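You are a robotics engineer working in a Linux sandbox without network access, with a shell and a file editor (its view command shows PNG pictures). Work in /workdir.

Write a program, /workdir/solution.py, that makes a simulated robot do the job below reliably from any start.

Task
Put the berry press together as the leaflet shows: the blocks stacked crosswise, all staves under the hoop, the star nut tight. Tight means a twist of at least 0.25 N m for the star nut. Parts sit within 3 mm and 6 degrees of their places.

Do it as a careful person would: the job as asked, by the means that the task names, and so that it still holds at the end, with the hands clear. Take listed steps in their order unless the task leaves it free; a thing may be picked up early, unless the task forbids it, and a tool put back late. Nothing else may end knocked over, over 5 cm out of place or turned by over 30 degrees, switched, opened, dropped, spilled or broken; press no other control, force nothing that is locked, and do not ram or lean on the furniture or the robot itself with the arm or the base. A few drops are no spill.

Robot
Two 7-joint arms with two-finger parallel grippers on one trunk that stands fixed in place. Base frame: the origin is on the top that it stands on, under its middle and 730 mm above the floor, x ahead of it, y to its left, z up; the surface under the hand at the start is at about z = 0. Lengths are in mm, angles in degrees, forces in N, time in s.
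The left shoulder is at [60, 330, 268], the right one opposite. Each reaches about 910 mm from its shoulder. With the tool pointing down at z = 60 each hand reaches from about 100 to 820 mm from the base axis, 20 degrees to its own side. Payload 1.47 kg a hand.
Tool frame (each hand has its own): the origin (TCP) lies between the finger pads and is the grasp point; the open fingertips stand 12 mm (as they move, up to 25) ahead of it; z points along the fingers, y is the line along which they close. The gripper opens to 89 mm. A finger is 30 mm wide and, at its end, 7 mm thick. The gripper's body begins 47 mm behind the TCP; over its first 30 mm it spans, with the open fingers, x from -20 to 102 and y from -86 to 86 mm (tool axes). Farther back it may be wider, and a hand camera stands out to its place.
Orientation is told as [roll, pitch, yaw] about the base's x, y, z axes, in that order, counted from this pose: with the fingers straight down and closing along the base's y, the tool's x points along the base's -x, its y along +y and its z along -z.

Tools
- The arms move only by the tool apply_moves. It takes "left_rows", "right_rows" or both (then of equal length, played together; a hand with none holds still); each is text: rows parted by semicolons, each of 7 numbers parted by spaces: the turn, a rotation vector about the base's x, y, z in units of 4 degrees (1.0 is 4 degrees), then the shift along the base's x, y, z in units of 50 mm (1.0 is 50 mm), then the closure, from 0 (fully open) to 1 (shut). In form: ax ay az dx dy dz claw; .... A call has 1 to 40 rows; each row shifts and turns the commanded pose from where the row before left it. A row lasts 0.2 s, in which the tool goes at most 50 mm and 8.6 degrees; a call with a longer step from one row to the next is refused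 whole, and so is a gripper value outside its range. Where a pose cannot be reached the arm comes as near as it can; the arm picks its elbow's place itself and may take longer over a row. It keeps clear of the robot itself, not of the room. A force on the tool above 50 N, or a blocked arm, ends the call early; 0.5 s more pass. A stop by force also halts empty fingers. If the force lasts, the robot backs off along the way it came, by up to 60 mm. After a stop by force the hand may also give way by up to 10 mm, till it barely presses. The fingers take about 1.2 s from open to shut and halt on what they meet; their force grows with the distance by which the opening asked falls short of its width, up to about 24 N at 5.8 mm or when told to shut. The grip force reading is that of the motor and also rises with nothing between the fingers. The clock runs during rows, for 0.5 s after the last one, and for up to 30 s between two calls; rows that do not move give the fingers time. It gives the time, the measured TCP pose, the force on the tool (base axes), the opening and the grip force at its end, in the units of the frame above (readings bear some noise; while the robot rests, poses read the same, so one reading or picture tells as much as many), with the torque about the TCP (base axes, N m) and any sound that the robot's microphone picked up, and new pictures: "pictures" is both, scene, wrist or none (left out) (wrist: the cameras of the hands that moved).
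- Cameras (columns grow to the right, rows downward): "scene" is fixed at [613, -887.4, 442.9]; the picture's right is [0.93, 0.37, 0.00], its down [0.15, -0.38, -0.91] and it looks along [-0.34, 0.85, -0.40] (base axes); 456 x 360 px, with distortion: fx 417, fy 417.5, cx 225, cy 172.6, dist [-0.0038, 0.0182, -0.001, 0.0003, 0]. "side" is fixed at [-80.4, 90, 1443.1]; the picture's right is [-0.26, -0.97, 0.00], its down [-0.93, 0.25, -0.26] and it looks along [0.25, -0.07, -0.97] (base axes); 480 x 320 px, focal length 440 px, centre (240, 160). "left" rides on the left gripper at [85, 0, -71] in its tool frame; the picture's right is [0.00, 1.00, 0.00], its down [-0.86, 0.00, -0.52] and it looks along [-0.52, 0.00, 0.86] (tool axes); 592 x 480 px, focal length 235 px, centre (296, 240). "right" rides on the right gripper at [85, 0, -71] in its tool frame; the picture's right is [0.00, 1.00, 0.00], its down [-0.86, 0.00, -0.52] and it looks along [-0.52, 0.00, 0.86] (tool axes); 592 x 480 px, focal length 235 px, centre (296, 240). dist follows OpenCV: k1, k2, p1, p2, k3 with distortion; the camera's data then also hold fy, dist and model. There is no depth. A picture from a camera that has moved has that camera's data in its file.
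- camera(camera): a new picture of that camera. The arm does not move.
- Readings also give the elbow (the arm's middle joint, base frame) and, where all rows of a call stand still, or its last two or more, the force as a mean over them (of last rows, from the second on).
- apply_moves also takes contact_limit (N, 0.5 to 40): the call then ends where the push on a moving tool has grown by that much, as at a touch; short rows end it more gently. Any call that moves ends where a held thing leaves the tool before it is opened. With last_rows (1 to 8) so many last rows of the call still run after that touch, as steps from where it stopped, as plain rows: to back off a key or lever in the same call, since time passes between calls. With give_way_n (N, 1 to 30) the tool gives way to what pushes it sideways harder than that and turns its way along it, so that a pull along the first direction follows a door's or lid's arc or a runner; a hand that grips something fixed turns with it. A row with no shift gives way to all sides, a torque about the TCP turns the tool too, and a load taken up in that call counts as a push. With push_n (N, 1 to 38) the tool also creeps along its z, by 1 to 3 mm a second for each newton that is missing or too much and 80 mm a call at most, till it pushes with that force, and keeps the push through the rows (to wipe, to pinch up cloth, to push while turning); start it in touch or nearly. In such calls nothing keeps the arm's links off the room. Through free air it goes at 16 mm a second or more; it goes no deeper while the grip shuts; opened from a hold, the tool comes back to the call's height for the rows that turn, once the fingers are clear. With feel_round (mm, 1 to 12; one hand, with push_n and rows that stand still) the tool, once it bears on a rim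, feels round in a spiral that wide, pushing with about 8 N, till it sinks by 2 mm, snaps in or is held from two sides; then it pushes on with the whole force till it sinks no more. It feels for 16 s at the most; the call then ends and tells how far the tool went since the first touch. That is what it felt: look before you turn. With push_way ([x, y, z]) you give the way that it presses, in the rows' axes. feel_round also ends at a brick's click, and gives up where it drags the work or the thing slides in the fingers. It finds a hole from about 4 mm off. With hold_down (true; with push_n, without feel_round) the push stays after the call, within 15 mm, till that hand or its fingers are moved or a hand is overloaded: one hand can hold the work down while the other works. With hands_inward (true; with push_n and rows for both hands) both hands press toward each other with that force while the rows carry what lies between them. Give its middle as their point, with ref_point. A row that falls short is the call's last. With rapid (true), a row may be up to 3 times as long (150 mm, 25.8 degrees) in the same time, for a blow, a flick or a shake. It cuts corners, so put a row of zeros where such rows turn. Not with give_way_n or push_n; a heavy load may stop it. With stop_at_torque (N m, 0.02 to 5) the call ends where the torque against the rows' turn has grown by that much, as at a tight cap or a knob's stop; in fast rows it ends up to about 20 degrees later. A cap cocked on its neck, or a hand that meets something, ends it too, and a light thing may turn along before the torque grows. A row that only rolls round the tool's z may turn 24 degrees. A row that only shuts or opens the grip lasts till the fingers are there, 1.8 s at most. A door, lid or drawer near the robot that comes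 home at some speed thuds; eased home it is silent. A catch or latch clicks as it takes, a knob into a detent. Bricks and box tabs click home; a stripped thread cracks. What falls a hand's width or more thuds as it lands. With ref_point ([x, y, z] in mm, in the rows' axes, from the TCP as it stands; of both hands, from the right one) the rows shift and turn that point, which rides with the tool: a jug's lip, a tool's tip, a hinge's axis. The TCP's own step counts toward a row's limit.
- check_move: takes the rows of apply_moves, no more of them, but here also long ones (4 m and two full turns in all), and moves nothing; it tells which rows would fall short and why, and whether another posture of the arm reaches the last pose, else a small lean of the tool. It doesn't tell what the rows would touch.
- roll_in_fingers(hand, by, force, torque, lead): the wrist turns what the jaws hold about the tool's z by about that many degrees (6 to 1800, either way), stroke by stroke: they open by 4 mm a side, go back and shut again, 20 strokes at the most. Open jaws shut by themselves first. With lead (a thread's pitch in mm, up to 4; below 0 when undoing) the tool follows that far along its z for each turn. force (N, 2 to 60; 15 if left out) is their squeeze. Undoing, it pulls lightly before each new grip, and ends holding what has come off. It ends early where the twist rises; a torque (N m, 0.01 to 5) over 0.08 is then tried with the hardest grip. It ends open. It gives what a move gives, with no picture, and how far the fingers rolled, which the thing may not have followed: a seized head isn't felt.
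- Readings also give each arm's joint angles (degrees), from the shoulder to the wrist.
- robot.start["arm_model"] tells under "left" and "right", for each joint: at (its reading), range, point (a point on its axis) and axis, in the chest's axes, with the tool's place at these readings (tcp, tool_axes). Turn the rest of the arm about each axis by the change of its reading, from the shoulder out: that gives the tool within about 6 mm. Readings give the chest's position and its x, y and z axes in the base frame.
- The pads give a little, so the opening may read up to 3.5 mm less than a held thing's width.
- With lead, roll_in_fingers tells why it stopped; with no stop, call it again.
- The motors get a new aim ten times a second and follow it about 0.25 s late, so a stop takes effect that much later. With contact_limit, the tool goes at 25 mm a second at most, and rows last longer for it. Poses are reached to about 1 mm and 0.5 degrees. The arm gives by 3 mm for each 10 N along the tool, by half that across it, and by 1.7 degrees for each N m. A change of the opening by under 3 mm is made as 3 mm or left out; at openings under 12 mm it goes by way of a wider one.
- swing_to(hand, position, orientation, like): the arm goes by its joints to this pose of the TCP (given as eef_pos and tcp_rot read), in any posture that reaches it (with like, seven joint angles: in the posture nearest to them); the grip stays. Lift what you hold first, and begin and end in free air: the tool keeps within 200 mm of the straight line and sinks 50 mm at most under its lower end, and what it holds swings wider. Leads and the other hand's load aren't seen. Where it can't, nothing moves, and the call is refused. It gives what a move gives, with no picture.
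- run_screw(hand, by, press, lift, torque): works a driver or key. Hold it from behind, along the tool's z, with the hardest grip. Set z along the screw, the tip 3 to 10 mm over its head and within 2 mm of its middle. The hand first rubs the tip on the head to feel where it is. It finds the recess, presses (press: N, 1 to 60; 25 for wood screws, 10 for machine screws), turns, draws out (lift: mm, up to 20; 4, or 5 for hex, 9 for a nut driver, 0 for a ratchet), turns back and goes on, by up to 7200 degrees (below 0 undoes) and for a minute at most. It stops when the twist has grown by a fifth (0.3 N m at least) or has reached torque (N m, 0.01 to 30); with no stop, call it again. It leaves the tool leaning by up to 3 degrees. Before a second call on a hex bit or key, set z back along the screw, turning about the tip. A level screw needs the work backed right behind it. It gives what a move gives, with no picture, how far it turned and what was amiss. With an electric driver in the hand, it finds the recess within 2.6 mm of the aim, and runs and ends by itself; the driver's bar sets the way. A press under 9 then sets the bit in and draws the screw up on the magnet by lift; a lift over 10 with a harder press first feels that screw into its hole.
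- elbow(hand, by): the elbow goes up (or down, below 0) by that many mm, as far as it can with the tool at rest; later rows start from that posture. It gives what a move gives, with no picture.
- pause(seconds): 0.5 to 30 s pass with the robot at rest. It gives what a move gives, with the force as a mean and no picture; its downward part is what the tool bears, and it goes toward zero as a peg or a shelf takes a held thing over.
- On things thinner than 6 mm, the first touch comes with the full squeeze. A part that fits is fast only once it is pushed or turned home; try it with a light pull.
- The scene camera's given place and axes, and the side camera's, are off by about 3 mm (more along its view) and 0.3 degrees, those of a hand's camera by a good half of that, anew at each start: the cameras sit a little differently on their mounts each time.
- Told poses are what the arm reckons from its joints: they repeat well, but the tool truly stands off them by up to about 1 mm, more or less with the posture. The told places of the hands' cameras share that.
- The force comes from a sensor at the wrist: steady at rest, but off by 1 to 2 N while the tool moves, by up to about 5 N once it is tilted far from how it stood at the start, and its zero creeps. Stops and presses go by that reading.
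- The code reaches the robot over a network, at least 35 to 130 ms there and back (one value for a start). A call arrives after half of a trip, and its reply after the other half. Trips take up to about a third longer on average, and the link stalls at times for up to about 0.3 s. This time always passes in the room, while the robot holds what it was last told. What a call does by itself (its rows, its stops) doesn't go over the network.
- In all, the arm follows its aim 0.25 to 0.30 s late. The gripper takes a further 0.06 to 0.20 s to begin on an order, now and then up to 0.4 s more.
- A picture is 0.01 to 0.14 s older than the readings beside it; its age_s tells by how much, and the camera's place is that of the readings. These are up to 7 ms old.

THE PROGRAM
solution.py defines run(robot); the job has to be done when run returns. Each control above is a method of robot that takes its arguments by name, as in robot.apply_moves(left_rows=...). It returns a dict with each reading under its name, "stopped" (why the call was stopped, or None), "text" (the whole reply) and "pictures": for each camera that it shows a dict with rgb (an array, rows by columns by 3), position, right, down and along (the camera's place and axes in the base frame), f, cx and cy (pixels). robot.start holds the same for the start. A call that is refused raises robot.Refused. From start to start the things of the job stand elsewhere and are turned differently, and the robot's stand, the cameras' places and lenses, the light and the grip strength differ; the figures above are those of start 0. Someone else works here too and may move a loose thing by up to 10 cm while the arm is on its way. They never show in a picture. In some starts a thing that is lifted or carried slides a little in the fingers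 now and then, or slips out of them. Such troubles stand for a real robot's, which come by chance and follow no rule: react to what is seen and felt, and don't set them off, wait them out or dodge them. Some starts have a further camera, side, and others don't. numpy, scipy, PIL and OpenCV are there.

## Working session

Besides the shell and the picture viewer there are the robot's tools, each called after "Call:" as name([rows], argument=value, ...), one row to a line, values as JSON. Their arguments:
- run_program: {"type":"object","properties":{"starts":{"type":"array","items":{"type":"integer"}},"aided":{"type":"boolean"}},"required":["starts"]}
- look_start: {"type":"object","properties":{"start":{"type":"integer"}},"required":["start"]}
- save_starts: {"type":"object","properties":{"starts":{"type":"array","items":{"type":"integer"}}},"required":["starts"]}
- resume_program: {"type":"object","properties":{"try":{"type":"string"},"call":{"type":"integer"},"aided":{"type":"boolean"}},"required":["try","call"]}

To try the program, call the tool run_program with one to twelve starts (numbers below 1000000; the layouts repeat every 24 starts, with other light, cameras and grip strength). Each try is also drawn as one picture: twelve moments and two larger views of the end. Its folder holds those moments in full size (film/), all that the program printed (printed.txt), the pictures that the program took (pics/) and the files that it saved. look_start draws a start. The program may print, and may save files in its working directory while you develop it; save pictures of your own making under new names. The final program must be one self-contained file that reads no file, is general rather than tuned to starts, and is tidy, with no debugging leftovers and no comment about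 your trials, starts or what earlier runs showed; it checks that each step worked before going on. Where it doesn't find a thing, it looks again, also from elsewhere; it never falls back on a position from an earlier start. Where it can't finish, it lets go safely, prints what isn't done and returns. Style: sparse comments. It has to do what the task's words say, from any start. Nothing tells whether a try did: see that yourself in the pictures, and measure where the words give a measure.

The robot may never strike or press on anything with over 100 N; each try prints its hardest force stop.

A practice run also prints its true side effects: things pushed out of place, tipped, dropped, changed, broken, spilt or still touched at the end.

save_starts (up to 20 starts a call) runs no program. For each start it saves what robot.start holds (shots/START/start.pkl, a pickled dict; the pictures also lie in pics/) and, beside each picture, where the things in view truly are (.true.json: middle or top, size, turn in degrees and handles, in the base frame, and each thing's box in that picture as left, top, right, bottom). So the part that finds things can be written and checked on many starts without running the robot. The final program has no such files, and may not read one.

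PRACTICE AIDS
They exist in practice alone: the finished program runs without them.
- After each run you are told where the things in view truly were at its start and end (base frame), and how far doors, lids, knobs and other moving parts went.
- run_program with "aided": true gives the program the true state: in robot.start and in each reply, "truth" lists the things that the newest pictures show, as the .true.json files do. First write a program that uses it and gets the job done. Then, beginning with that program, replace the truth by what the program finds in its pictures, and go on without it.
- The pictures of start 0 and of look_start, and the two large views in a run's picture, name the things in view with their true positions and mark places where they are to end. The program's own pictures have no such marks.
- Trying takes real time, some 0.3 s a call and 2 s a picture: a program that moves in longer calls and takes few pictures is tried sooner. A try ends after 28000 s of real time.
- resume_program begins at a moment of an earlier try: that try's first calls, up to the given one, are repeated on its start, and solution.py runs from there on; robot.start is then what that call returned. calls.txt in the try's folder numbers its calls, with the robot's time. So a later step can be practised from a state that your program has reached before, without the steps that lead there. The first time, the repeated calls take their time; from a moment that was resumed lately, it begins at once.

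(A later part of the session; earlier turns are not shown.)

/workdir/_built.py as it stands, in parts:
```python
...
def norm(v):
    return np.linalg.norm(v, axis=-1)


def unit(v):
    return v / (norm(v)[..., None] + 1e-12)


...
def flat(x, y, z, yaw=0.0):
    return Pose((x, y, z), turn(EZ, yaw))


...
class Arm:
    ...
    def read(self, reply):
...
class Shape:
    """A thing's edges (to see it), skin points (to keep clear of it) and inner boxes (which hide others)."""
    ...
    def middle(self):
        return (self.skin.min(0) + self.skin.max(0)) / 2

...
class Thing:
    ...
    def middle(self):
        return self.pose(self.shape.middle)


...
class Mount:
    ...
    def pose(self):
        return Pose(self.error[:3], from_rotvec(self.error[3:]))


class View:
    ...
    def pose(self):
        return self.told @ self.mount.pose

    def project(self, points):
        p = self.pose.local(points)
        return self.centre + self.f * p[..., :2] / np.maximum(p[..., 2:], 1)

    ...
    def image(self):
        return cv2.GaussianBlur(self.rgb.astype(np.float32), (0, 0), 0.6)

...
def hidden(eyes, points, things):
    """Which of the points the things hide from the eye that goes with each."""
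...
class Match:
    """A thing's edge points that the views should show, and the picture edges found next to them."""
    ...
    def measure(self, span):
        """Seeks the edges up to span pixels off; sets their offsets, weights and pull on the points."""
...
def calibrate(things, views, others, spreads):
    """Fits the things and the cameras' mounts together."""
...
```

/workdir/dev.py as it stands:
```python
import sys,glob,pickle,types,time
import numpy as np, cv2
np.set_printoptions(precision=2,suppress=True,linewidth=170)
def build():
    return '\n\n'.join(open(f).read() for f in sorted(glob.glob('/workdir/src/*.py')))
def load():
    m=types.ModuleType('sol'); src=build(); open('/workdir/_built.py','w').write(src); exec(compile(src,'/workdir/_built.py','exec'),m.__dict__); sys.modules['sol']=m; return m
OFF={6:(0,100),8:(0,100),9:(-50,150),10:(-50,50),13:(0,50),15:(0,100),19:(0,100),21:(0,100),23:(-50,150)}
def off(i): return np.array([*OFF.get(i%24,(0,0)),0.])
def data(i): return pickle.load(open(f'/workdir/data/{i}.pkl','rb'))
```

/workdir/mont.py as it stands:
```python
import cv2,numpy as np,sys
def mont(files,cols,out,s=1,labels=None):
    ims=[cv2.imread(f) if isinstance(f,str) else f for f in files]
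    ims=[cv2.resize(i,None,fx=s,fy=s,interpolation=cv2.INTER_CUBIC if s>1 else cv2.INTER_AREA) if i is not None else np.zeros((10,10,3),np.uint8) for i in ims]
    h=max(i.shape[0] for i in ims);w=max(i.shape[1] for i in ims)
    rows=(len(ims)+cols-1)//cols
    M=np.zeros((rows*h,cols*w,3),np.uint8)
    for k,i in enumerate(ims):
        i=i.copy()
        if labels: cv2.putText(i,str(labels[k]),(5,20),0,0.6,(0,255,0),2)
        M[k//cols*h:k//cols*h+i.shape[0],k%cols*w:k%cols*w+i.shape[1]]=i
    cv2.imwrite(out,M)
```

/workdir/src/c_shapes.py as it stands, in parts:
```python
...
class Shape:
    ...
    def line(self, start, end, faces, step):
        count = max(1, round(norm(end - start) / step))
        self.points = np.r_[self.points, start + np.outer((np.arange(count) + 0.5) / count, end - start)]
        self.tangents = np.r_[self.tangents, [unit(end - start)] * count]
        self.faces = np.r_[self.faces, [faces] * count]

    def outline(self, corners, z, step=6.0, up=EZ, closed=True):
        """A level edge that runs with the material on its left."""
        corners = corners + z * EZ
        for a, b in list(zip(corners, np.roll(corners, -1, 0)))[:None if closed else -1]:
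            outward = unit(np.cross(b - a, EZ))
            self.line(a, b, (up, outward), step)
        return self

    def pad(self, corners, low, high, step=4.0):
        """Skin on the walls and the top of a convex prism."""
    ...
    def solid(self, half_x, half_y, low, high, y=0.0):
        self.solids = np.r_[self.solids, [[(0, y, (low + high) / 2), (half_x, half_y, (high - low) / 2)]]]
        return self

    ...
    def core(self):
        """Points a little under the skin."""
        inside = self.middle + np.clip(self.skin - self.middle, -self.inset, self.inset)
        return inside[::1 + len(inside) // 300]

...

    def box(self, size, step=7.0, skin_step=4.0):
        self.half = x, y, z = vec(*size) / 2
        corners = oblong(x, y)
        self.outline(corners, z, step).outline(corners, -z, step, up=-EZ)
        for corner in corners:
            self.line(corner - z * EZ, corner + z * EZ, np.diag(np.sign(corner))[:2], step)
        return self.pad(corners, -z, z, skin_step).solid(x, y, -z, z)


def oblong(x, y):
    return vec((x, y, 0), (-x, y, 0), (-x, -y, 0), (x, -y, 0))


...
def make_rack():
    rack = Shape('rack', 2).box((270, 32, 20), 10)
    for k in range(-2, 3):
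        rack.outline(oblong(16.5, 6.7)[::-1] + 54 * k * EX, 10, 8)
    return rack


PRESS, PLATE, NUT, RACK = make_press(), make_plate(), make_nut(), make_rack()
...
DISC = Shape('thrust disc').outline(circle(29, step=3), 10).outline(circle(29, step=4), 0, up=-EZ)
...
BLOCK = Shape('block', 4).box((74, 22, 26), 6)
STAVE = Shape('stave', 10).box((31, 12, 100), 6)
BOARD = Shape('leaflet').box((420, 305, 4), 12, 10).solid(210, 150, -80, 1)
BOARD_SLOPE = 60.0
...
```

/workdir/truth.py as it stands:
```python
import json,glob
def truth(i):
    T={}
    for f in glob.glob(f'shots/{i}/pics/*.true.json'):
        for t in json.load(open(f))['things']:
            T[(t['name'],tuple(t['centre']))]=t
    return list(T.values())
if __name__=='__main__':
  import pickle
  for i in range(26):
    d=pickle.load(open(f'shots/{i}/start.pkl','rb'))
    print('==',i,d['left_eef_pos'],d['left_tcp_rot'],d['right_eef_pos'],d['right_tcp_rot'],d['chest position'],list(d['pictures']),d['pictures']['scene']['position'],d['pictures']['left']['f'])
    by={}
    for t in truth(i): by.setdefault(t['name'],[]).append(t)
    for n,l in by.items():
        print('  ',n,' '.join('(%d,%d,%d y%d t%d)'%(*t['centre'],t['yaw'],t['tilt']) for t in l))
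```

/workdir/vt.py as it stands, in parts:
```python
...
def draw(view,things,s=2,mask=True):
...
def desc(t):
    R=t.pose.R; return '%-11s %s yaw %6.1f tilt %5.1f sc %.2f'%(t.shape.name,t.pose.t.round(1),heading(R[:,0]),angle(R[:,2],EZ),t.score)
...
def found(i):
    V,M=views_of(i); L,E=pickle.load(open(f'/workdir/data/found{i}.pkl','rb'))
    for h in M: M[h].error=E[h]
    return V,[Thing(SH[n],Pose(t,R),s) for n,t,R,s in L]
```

View /workdir/v/a.png

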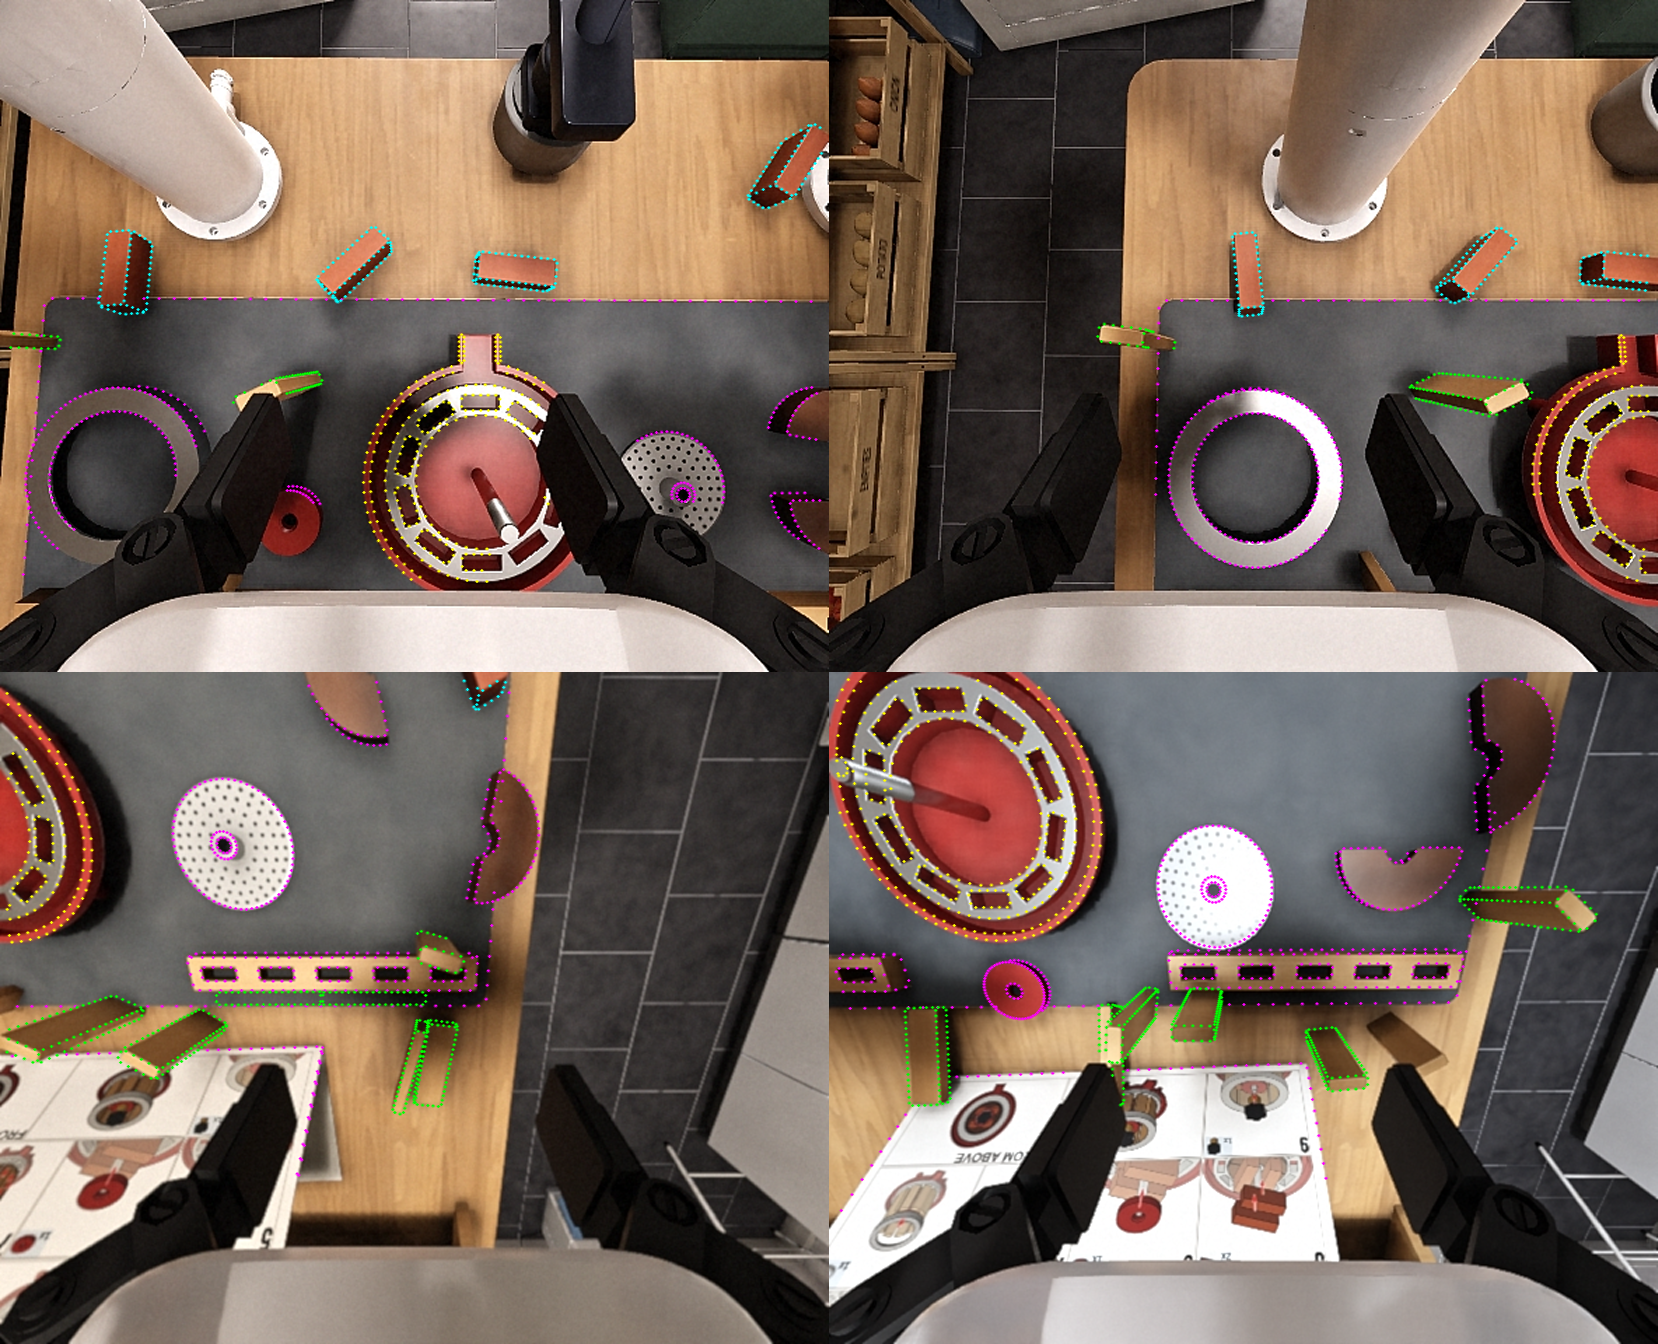

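```bash
cd /workdir && cat > t1.py <<'E'
from vt import *
import sys
def true_things(i,V,K):
    out=[]
    for t in truth(i):
        if t['name']=='basket stave' and t['tilt']<1:
            th=Thing(STAVE,flat(*t['centre'],t['yaw'])); fit(th,V,[k for k in K if norm(k.pose.t-th.pose.t)>12]); out.append(th)
    return out
for i in (4,17,19):
    V,K=found(i); SV=V[:18]
    good=[k for k in K if k.score>0.6]
    calibrate(good,V,K,[LEVEL if k.shape in(PRESS,UNDERLAY) else ANY for k in good])
    print(i,V[0].mount.error,V[1].mount.error)
    for th in true_things(i,SV,K):
        oth=[k for k in K if norm(k.pose.t-th.pose.t)>12]
        m=Match(th,SV,oth).measure(2)
        P=STAVE.points[m.index]; F=STAVE.faces[m.index]@th.pose.R.T
        eyes=np.array([c.t for c in m.cameras])[m.view]
        vis=(np.einsum('nkj,nj->nk',F,unit(eyes-m.points))>0)
        sil=vis.sum(1)==1
        top=P[:,2]>49.9; bot=P[:,2]<-49.9; side=~top&~bot
        print(desc(th),' '.join('%s %.2f(%d)'%(n,m.closeness[k].mean(),k.sum()) for n,k in (('topS',top&sil),('topI',top&~sil),('sideS',side&sil),('sideI',side&~sil),('bot',bot))), 'q %.2f'%m.quality.mean(),'off %.2f'%np.abs(m.offset).mean())
E
python t1.py
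```

```text
4 [-1.35 -0.58 -3.35  0.05  0.1  -0.09] [0.53 0.44 0.08 0.01 0.12 0.19]
stave       [508.8 -29.1  56.2] yaw -117.1 tilt   1.1 sc 0.56 topS 0.57(45) topI 0.73(48) sideS 0.63(255) sideI 0.50(140) bot 0.40(66) q 0.82 off 0.86
stave       [526.9  51.1  48.7] yaw   54.6 tilt   1.0 sc 0.55 topS 0.49(51) topI 0.80(42) sideS 0.57(266) sideI 0.49(107) bot 0.54(59) q 0.83 off 0.88
stave       [440.7 287.3  56.5] yaw   74.2 tilt   0.4 sc 0.51 topS 0.61(49) topI 0.81(35) sideS 0.48(152) sideI 0.52(56) bot 0.43(37) q 0.75 off 0.81
stave       [ 506.3 -232.4   56.1] yaw  -32.0 tilt   0.5 sc 0.49 topS 0.51(43) topI 0.76(39) sideS 0.50(195) sideI 0.50(85) bot 0.38(52) q 0.71 off 0.79
stave       [ 499.4 -141.2   55.5] yaw  135.9 tilt   0.9 sc 0.50 topS 0.49(50) topI 0.62(53) sideS 0.52(219) sideI 0.54(114) bot 0.31(54) q 0.77 off 0.92
stave       [ 491.2 -504.5   46.8] yaw  177.5 tilt   0.8 sc 0.54 topS 0.81(30) topI 0.58(26) sideS 0.60(135) sideI 0.39(33) bot 0.39(24) q 0.71 off 0.70
17 [-2.23 -0.07  1.36  0.06 -0.09  0.16] [-1.42 -0.59  0.26 -0.12 -0.09  0.03]
stave       [497.8  90.4  55.6] yaw   89.8 tilt   0.5 sc 0.57 topS 0.66(42) topI 0.60(42) sideS 0.58(190) sideI 0.52(114) bot 0.75(46) q 0.79 off 0.77
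stave       [505.5  32.1  55.4] yaw   -8.7 tilt   0.4 sc 0.55 topS 0.66(46) topI 0.81(44) sideS 0.53(244) sideI 0.59(112) bot 0.37(54) q 0.84 off 0.89
stave       [411.3 342.4  56.3] yaw   54.0 tilt   0.5 sc 0.55 topS 0.65(44) topI 0.77(40) sideS 0.56(170) sideI 0.46(59) bot 0.49(50) q 0.80 off 0.84
stave       [530.8 273.7  48.8] yaw  -56.7 tilt   0.4 sc 0.53 topS 0.42(37) topI 0.74(36) sideS 0.52(169) sideI 0.56(91) bot 0.64(46) q 0.79 off 0.82
stave       [545.2 211.1  47.7] yaw   95.8 tilt   0.1 sc 0.56 topS 0.55(48) topI 0.85(39) sideS 0.55(210) sideI 0.54(77) bot 0.67(40) q 0.83 off 0.83
stave       [ 469.1 -341.8   55.7] yaw  -88.9 tilt   0.2 sc 0.57 topS 0.67(42) topI 0.74(42) sideS 0.50(137) sideI 0.68(56) bot nan(0) q 0.80 off 0.80
19 [ 0.38  1.6  -0.61  0.    0.05  0.18] [-2.5   0.46 -1.35 -0.07  0.02 -0.1 ]
stave       [486.4  -9.4  57.4] yaw -105.8 tilt   0.5 sc 0.57 topS 0.73(48) topI 0.87(45) sideS 0.55(236) sideI 0.55(107) bot 0.45(39) q 0.78 off 0.76
stave       [494.2 194.7  56.4] yaw  -86.4 tilt   0.5 sc 0.54 topS 0.58(42) topI 0.71(42) sideS 0.50(181) sideI 0.57(82) bot 0.69(18) q 0.76 off 0.80
stave       [536.3 296.2  48.9] yaw   81.0 tilt   0.7 sc 0.51 topS 0.53(36) topI 0.65(38) sideS 0.54(156) sideI 0.46(85) bot 0.54(31) q 0.75 off 0.86
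stave       [497.6 403.4  56.6] yaw -108.0 tilt   0.5 sc 0.54 topS 0.70(39) topI 0.73(38) sideS 0.51(134) sideI 0.57(76) bot 0.40(20) q 0.70 off 0.67
stave       [384.9 409.4  57.3] yaw    8.2 tilt   0.8 sc 0.55 topS 0.62(40) topI 0.73(24) sideS 0.60(175) sideI 0.48(95) bot 0.51(37) q 0.74 off 0.70
stave       [497.4 -56.2  57.6] yaw   44.4 tilt   0.5 sc 0.58 topS 0.54(42) topI 0.77(42) sideS 0.60(216) sideI 0.69(107) bot 0.31(52) q 0.81 off 0.79/workdir/t1.py:22: RuntimeWarning: Mean of empty slice.
  print(desc(th),' '.join('%s %.2f(%d)'%(n,m.closeness[k].mean(),k.sum()) for n,k in (('topS',top&sil),('topI',top&~sil),('sideS',side&sil),('sideI',side&~sil),('bot',bot))), 'q %.2f'%m.quality.mean(),'off %.2f'%np.abs(m.offset).mean())
numpy/_core/_methods.py:144: RuntimeWarning: invalid value encountered in scalar divide
  ret = ret.dtype.type(ret / rcount)
```

```bash
cd /workdir && cat > t1.py <<'E'
from vt import *
import sys
D=[]
for i in (4,17,19,2,7):
    V,K=found(i); SV=V[:18]
    good=[k for k in K if k.score>0.6]
    calibrate(good,V,K,[LEVEL if k.shape in(PRESS,UNDERLAY) else ANY for k in good])
    T=[np.array(t['centre']) for t in truth(i)]
    D.append((V,K,T))
for SHP,sizes in ((STAVE,[(31,12,100),(30,11,100),(29,10,100),(29,10,98),(28,10,98),(29,9,98),(28,9,97),(30,10,99)]),(BLOCK,[(74,22,26),(73,21,25),(72,20,24),(73,20,24),(71,19,23)])):
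  for size in sizes:
    sh=Shape('x').box(size,6); sc=[]; dz=[]
    for V,K,T in D:
        for k in K:
            if k.shape is SHP and norm(np.array(T)-k.middle).min()<6:
                th=Thing(sh,k.pose); fit(th,V,[o for o in K if o is not k],spans=(3,3,2,2)); sc.append(th.score)
                dz.append(th.pose.t-T[norm(np.array(T)-k.middle).argmin()])
    print(size,np.mean(sc).round(3),np.min(sc).round(3),np.mean(dz,0),np.std(dz,0))
E
python t1.py
```

```text
(31, 12, 100) 0.568 0.468 [ 0.04  0.5  -1.32] [0.52 1.23 0.95]
(30, 11, 100) 0.666 0.585 [-0.03  0.46 -1.35] [0.45 0.99 0.89]
(29, 10, 100) 0.681 0.563 [-0.07  0.45 -1.27] [0.45 0.89 0.91]
(29, 10, 98) 0.69 0.563 [-0.23  0.45 -0.84] [0.41 0.89 0.89]
(28, 10, 98) 0.66 0.528 [-0.24  0.43 -0.9 ] [0.42 0.89 0.88]
(29, 9, 98) 0.639 0.48 [-0.27  0.45 -0.86] [0.44 0.92 0.99]
(28, 9, 97) 0.597 0.452 [-0.32  0.4  -0.89] [0.49 0.91 1.05]
(30, 10, 99) 0.684 0.572 [-0.17  0.47 -0.99] [0.41 0.94 0.92]
(74, 22, 26) 0.688 0.631 [-0.36  0.28 -1.05] [0.51 0.88 0.75]
(73, 21, 25) 0.743 0.661 [-0.24  0.33 -0.67] [0.48 0.83 0.69]
(72, 20, 24) 0.684 0.608 [ 0.    0.35 -0.53] [0.5  0.92 0.83]
(73, 20, 24) 0.694 0.618 [-0.09  0.29 -0.55] [0.5  0.9  0.82]
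(71, 19, 23) 0.564 0.501 [ 0.32  0.46 -0.63] [0.58 1.14 1.02]
```

```bash
cd /workdir && python - <<'E'
import json
for t in json.load(open('shots/0/pics/000_scene.true.json'))['things'][:12]: print(t['name'],t['size'])
from vt import *
ims=[]
for i in (0,1,13,21):
    V,K=found(i); n=[k for k in K if k.shape is NUT][0]
    o=sorted(V,key=lambda v:-len(Match(n,[v]).index)/(norm(v.pose.t-n.pose.t)**1.5))[:3]
    for v in o:
        u,w=(v.project(n.middle[None])[0]*6).astype(int)
        a=draw(v,[n],s=6,mask=False); b=draw(v,[],s=6,mask=False)
        for im in (a,b):
            im=cv2.copyMakeBorder(im,200,200,200,200,0)[w:w+400,u:u+400]
            ims.append((255*(im/255.)**.6).astype(np.uint8))
mont(ims,6,'v/a.png',s=0.7)
E
```

```text
round strainer [104.0, 104.0, 19.0]
half pressing plate [102.0, 50.0, 16.0]
half pressing plate [102.0, 50.0, 16.0]
press block [74.0, 22.0, 26.0]
press block [74.0, 22.0, 26.0]
press block [74.0, 22.0, 26.0]
press block [74.0, 22.0, 26.0]
red thrust disc [58.0, 58.0, 10.0]
basket stave [31.0, 12.0, 100.0]
basket stave [31.0, 12.0, 100.0]
basket stave [31.0, 12.0, 100.0]
basket stave [31.0, 12.0, 100.0]
```

View /workdir/v/a.png

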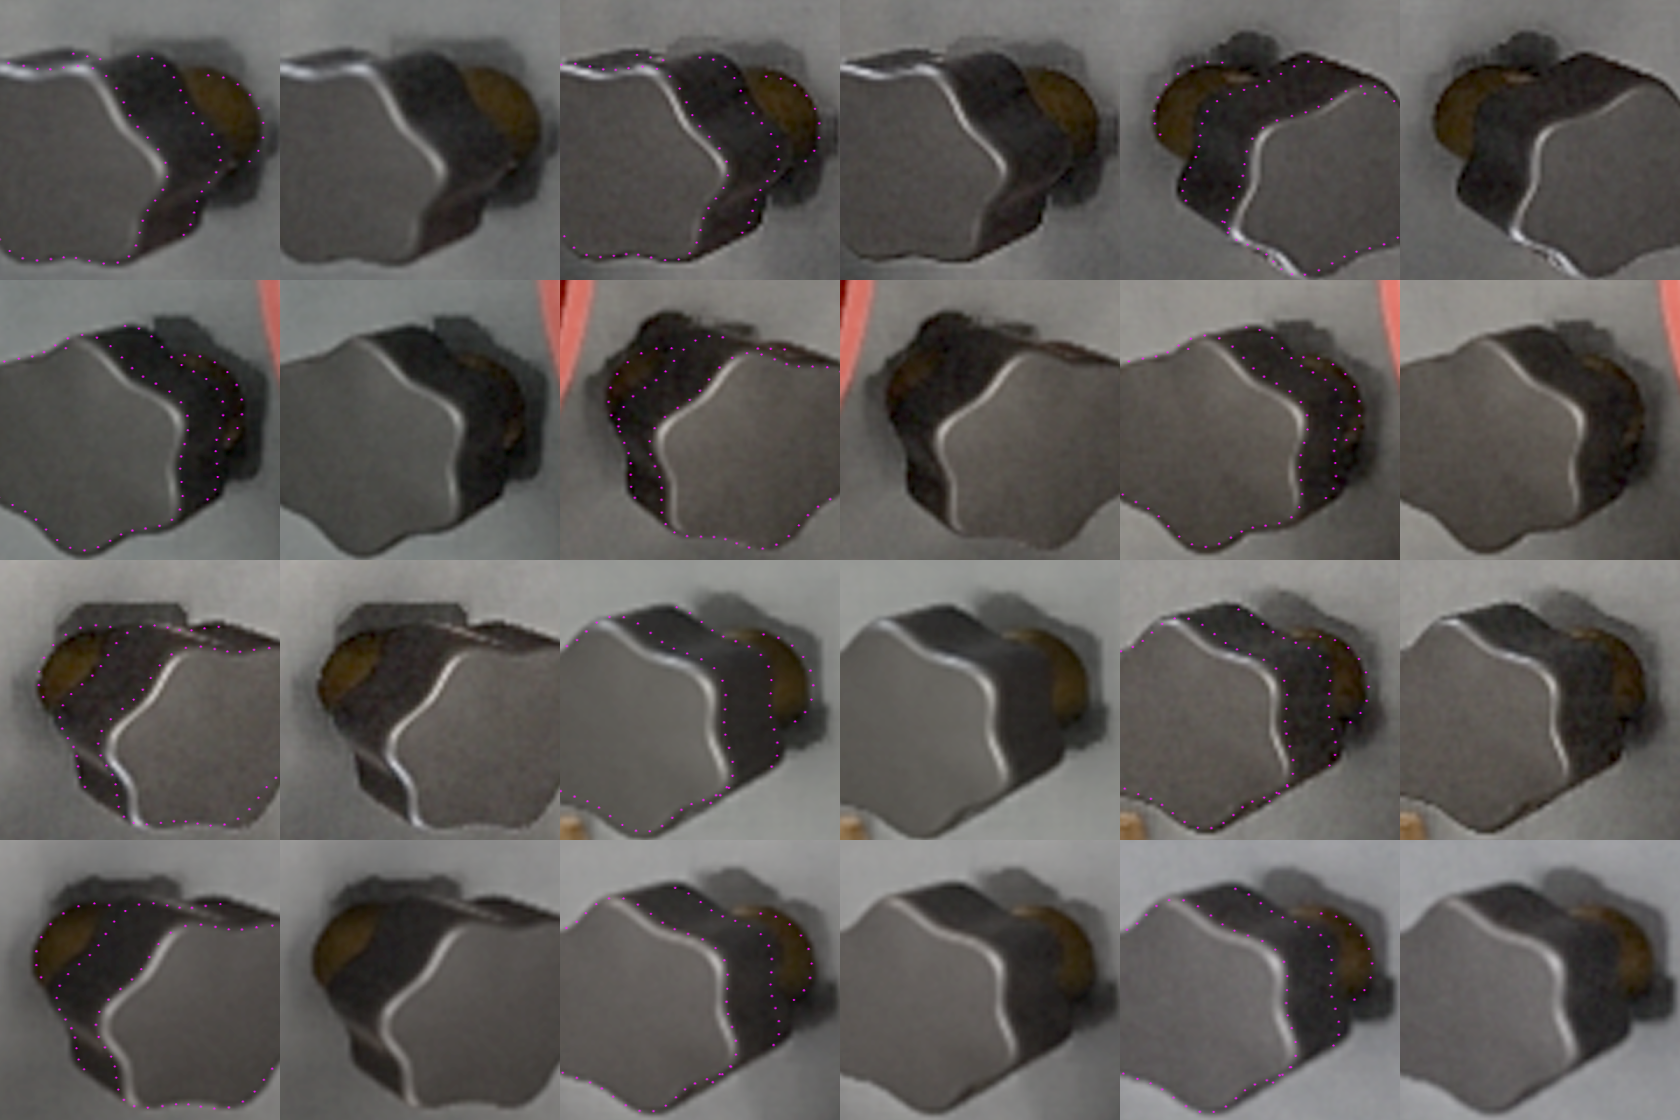

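```bash
cd /workdir && python - <<'E'
s=open('src/c_shapes.py').read()
s=s.replace("""    def box(self, size, step=7.0, skin_step=4.0):
        self.half = x, y, z = vec(*size) / 2
        corners = oblong(x, y)
        self.outline(corners, z, step).outline(corners, -z, step, up=-EZ)
        for corner in corners:
            self.line(corner - z * EZ, corner + z * EZ, np.diag(np.sign(corner))[:2], step)
        return self.pad(corners, -z, z, skin_step).solid(x, y, -z, z)
""","""    def box(self, size, step=7.0, skin_step=4.0, rounding=0.6):
        self.half = vec(*size) / 2
        x, y, z = self.half - rounding
        corners = oblong(x, y)
        self.outline(corners, z, step).outline(corners, -z, step, up=-EZ)
        for corner in corners:
            self.line(corner - z * EZ, corner + z * EZ, np.diag(np.sign(corner))[:2], step)
        x, y, z = self.half
        return self.pad(oblong(x, y), -z, z, skin_step).solid(x, y, -z, z)
""")
s=s.replace("box((31, 12, 100), 6)","box((31, 12, 100), 6, rounding=0.75)").replace("box((420, 305, 4), 12, 10)","box((420, 305, 4), 12, 10, 0)").replace("box((270, 32, 20), 10)","box((270, 32, 20), 10, rounding=0)")
open('src/c_shapes.py','w').write(s)
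E
cat > t1.py <<'E'
from vt import *
import matplotlib; matplotlib.use('Agg'); import matplotlib.pyplot as plt
fig,ax=plt.subplots(2,3,figsize=(18,11)); ax=ax.ravel()
for i in range(0,24,2):
    V,K=found(i); T=np.array([t['centre'] for t in truth(i)])
    for a,sh in zip(ax,(STAVE,BLOCK,PLATE,DISC)):
        for k in K:
            if k.shape is sh and norm(T-k.middle).min()<6:
                P=k.pose(sh.core[::12])
                for v in V[:18]:
                    u,w=v.project(P).round().T; ok=v.free[np.clip(w,0,479).astype(int),np.clip(u,0,591).astype(int)]&(norm(P-v.pose.t)<500)
                    ok&=~hidden(v.pose.t,P,[o for o in K if o is not k])
                    c=v.image[w[ok].astype(int),u[ok].astype(int)]; s=c.sum(1)+15
                    a.scatter((c[:,0]-c[:,1])/s,(c[:,1]-c[:,2])/s,c=np.clip(c/255,0,1),s=3)
    for a,P in ((ax[4],np.c_[np.random.uniform(200,500,200),np.random.uniform(-480,330,200),np.full(200,8)]+dev.off(i)),(ax[5],np.c_[np.random.uniform(90,170,200),np.random.uniform(-250,200,200),np.full(200,0)]+dev.off(i))):
        for v in V[:18:3]:
                    u,w=v.project(P).round().T; ok=v.free[np.clip(w,0,479).astype(int),np.clip(u,0,591).astype(int)]&(norm(P-v.pose.t)<500)
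                    ok&=~hidden(v.pose.t,P,K)
                    c=v.image[w[ok].astype(int),u[ok].astype(int)]; s=c.sum(1)+15
                    a.scatter((c[:,0]-c[:,1])/s,(c[:,1]-c[:,2])/s,c=np.clip(c/255,0,1),s=3)
for a,n in zip(ax,'stave block plate disc mat table'.split()): a.set_xlim(-.1,.6); a.set_ylim(-.1,.35); a.grid(); a.set_title(n)
plt.tight_layout(); plt.savefig('v/a.png',dpi=80)
E
python t1.py
```

```text
Traceback (most recent call last):
  File "/workdir/t1.py", line 2, in <module>
    import matplotlib; matplotlib.use('Agg'); import matplotlib.pyplot as plt
    ^^^^^^^^^^^^^^^^^
ModuleNotFoundError: No module named 'matplotlib'
```

View /workdir/v/a.png

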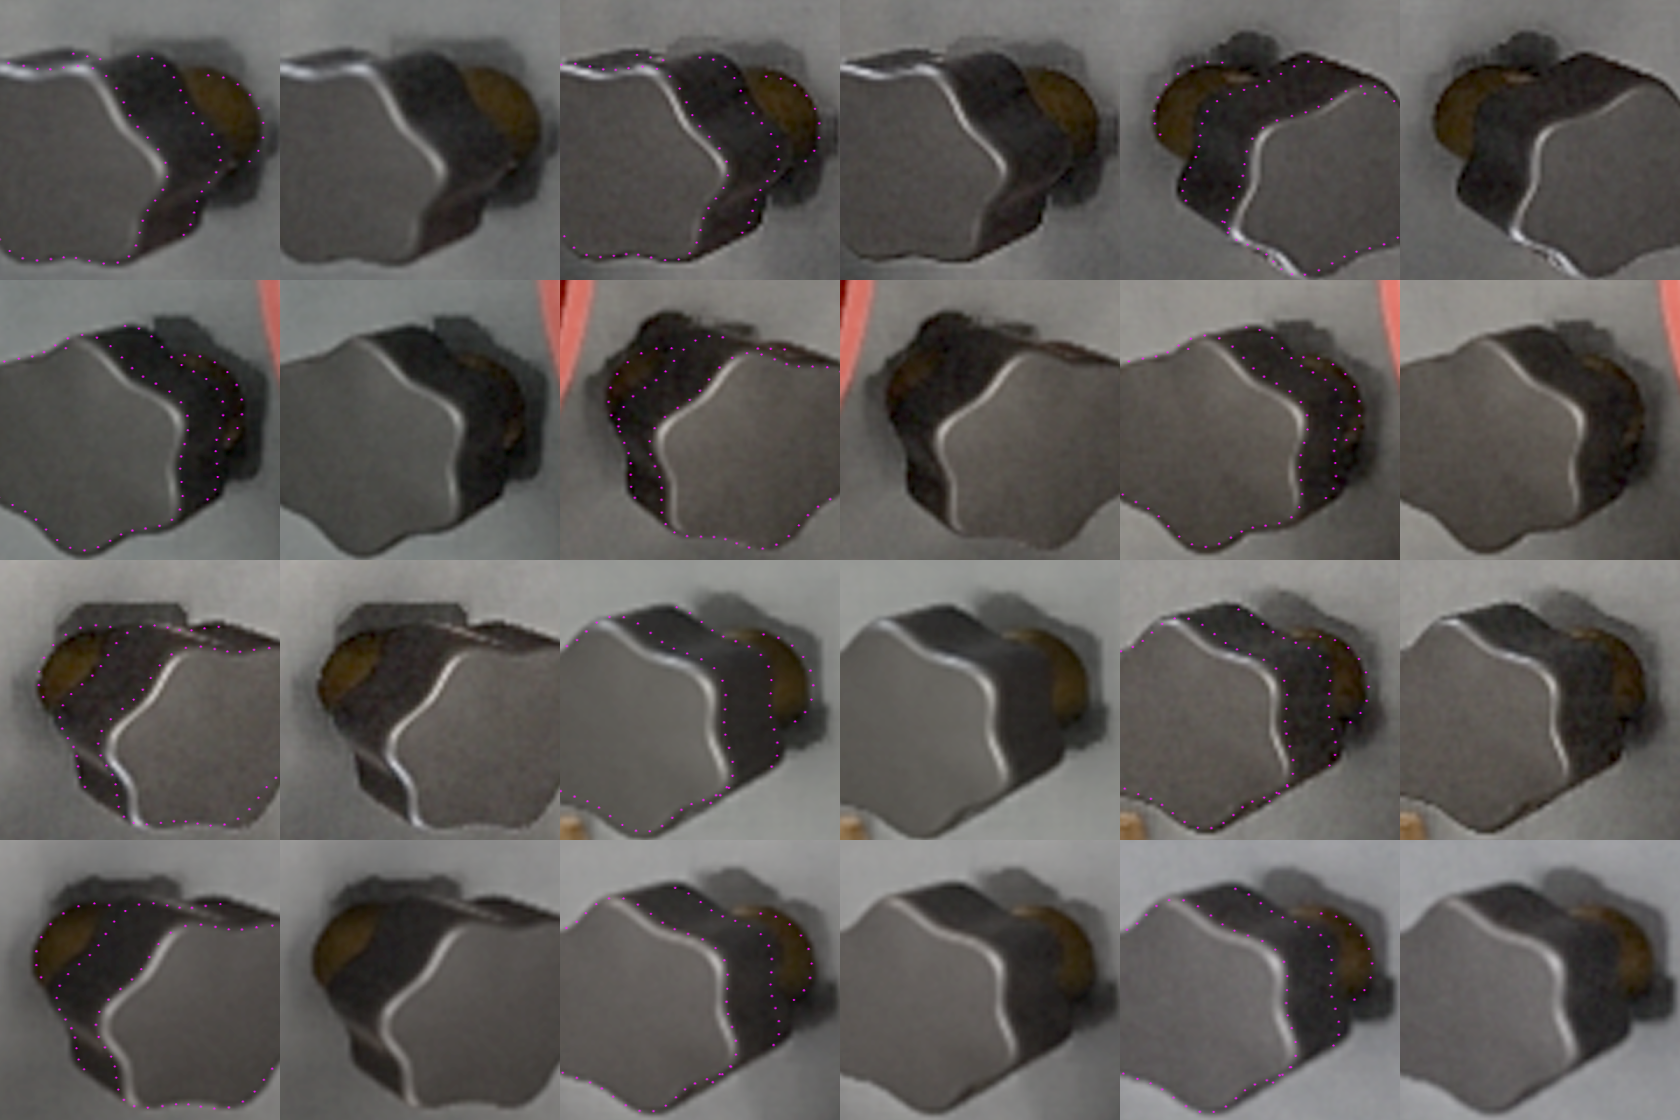

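```bash
cd /workdir && python - <<'E'
s=open('t1.py').read()
s=s.replace("import matplotlib; matplotlib.use('Agg'); import matplotlib.pyplot as plt\nfig,ax=plt.subplots(2,3,figsize=(18,11)); ax=ax.ravel()","""class A:
    def __init__(s):
        s.im=np.full((270,420,3),255,np.uint8); s.im[::60]=200; s.im[:,::60]=200
    def scatter(s_,x,y,c,s):
        s_.im[np.clip((y+.1)*600,0,269).astype(int),np.clip((x+.1)*600,0,419).astype(int)]=(c[:,::-1]*200).astype(np.uint8)
ax=[A() for _ in range(6)]""")
s=s[:s.index("for a,n in zip(ax,'stave")]+"mont([a.im for a in ax],3,'v/a.png',labels='stave block plate disc mat table'.split())"
exec(s)
E
```

```text
(no output)
```

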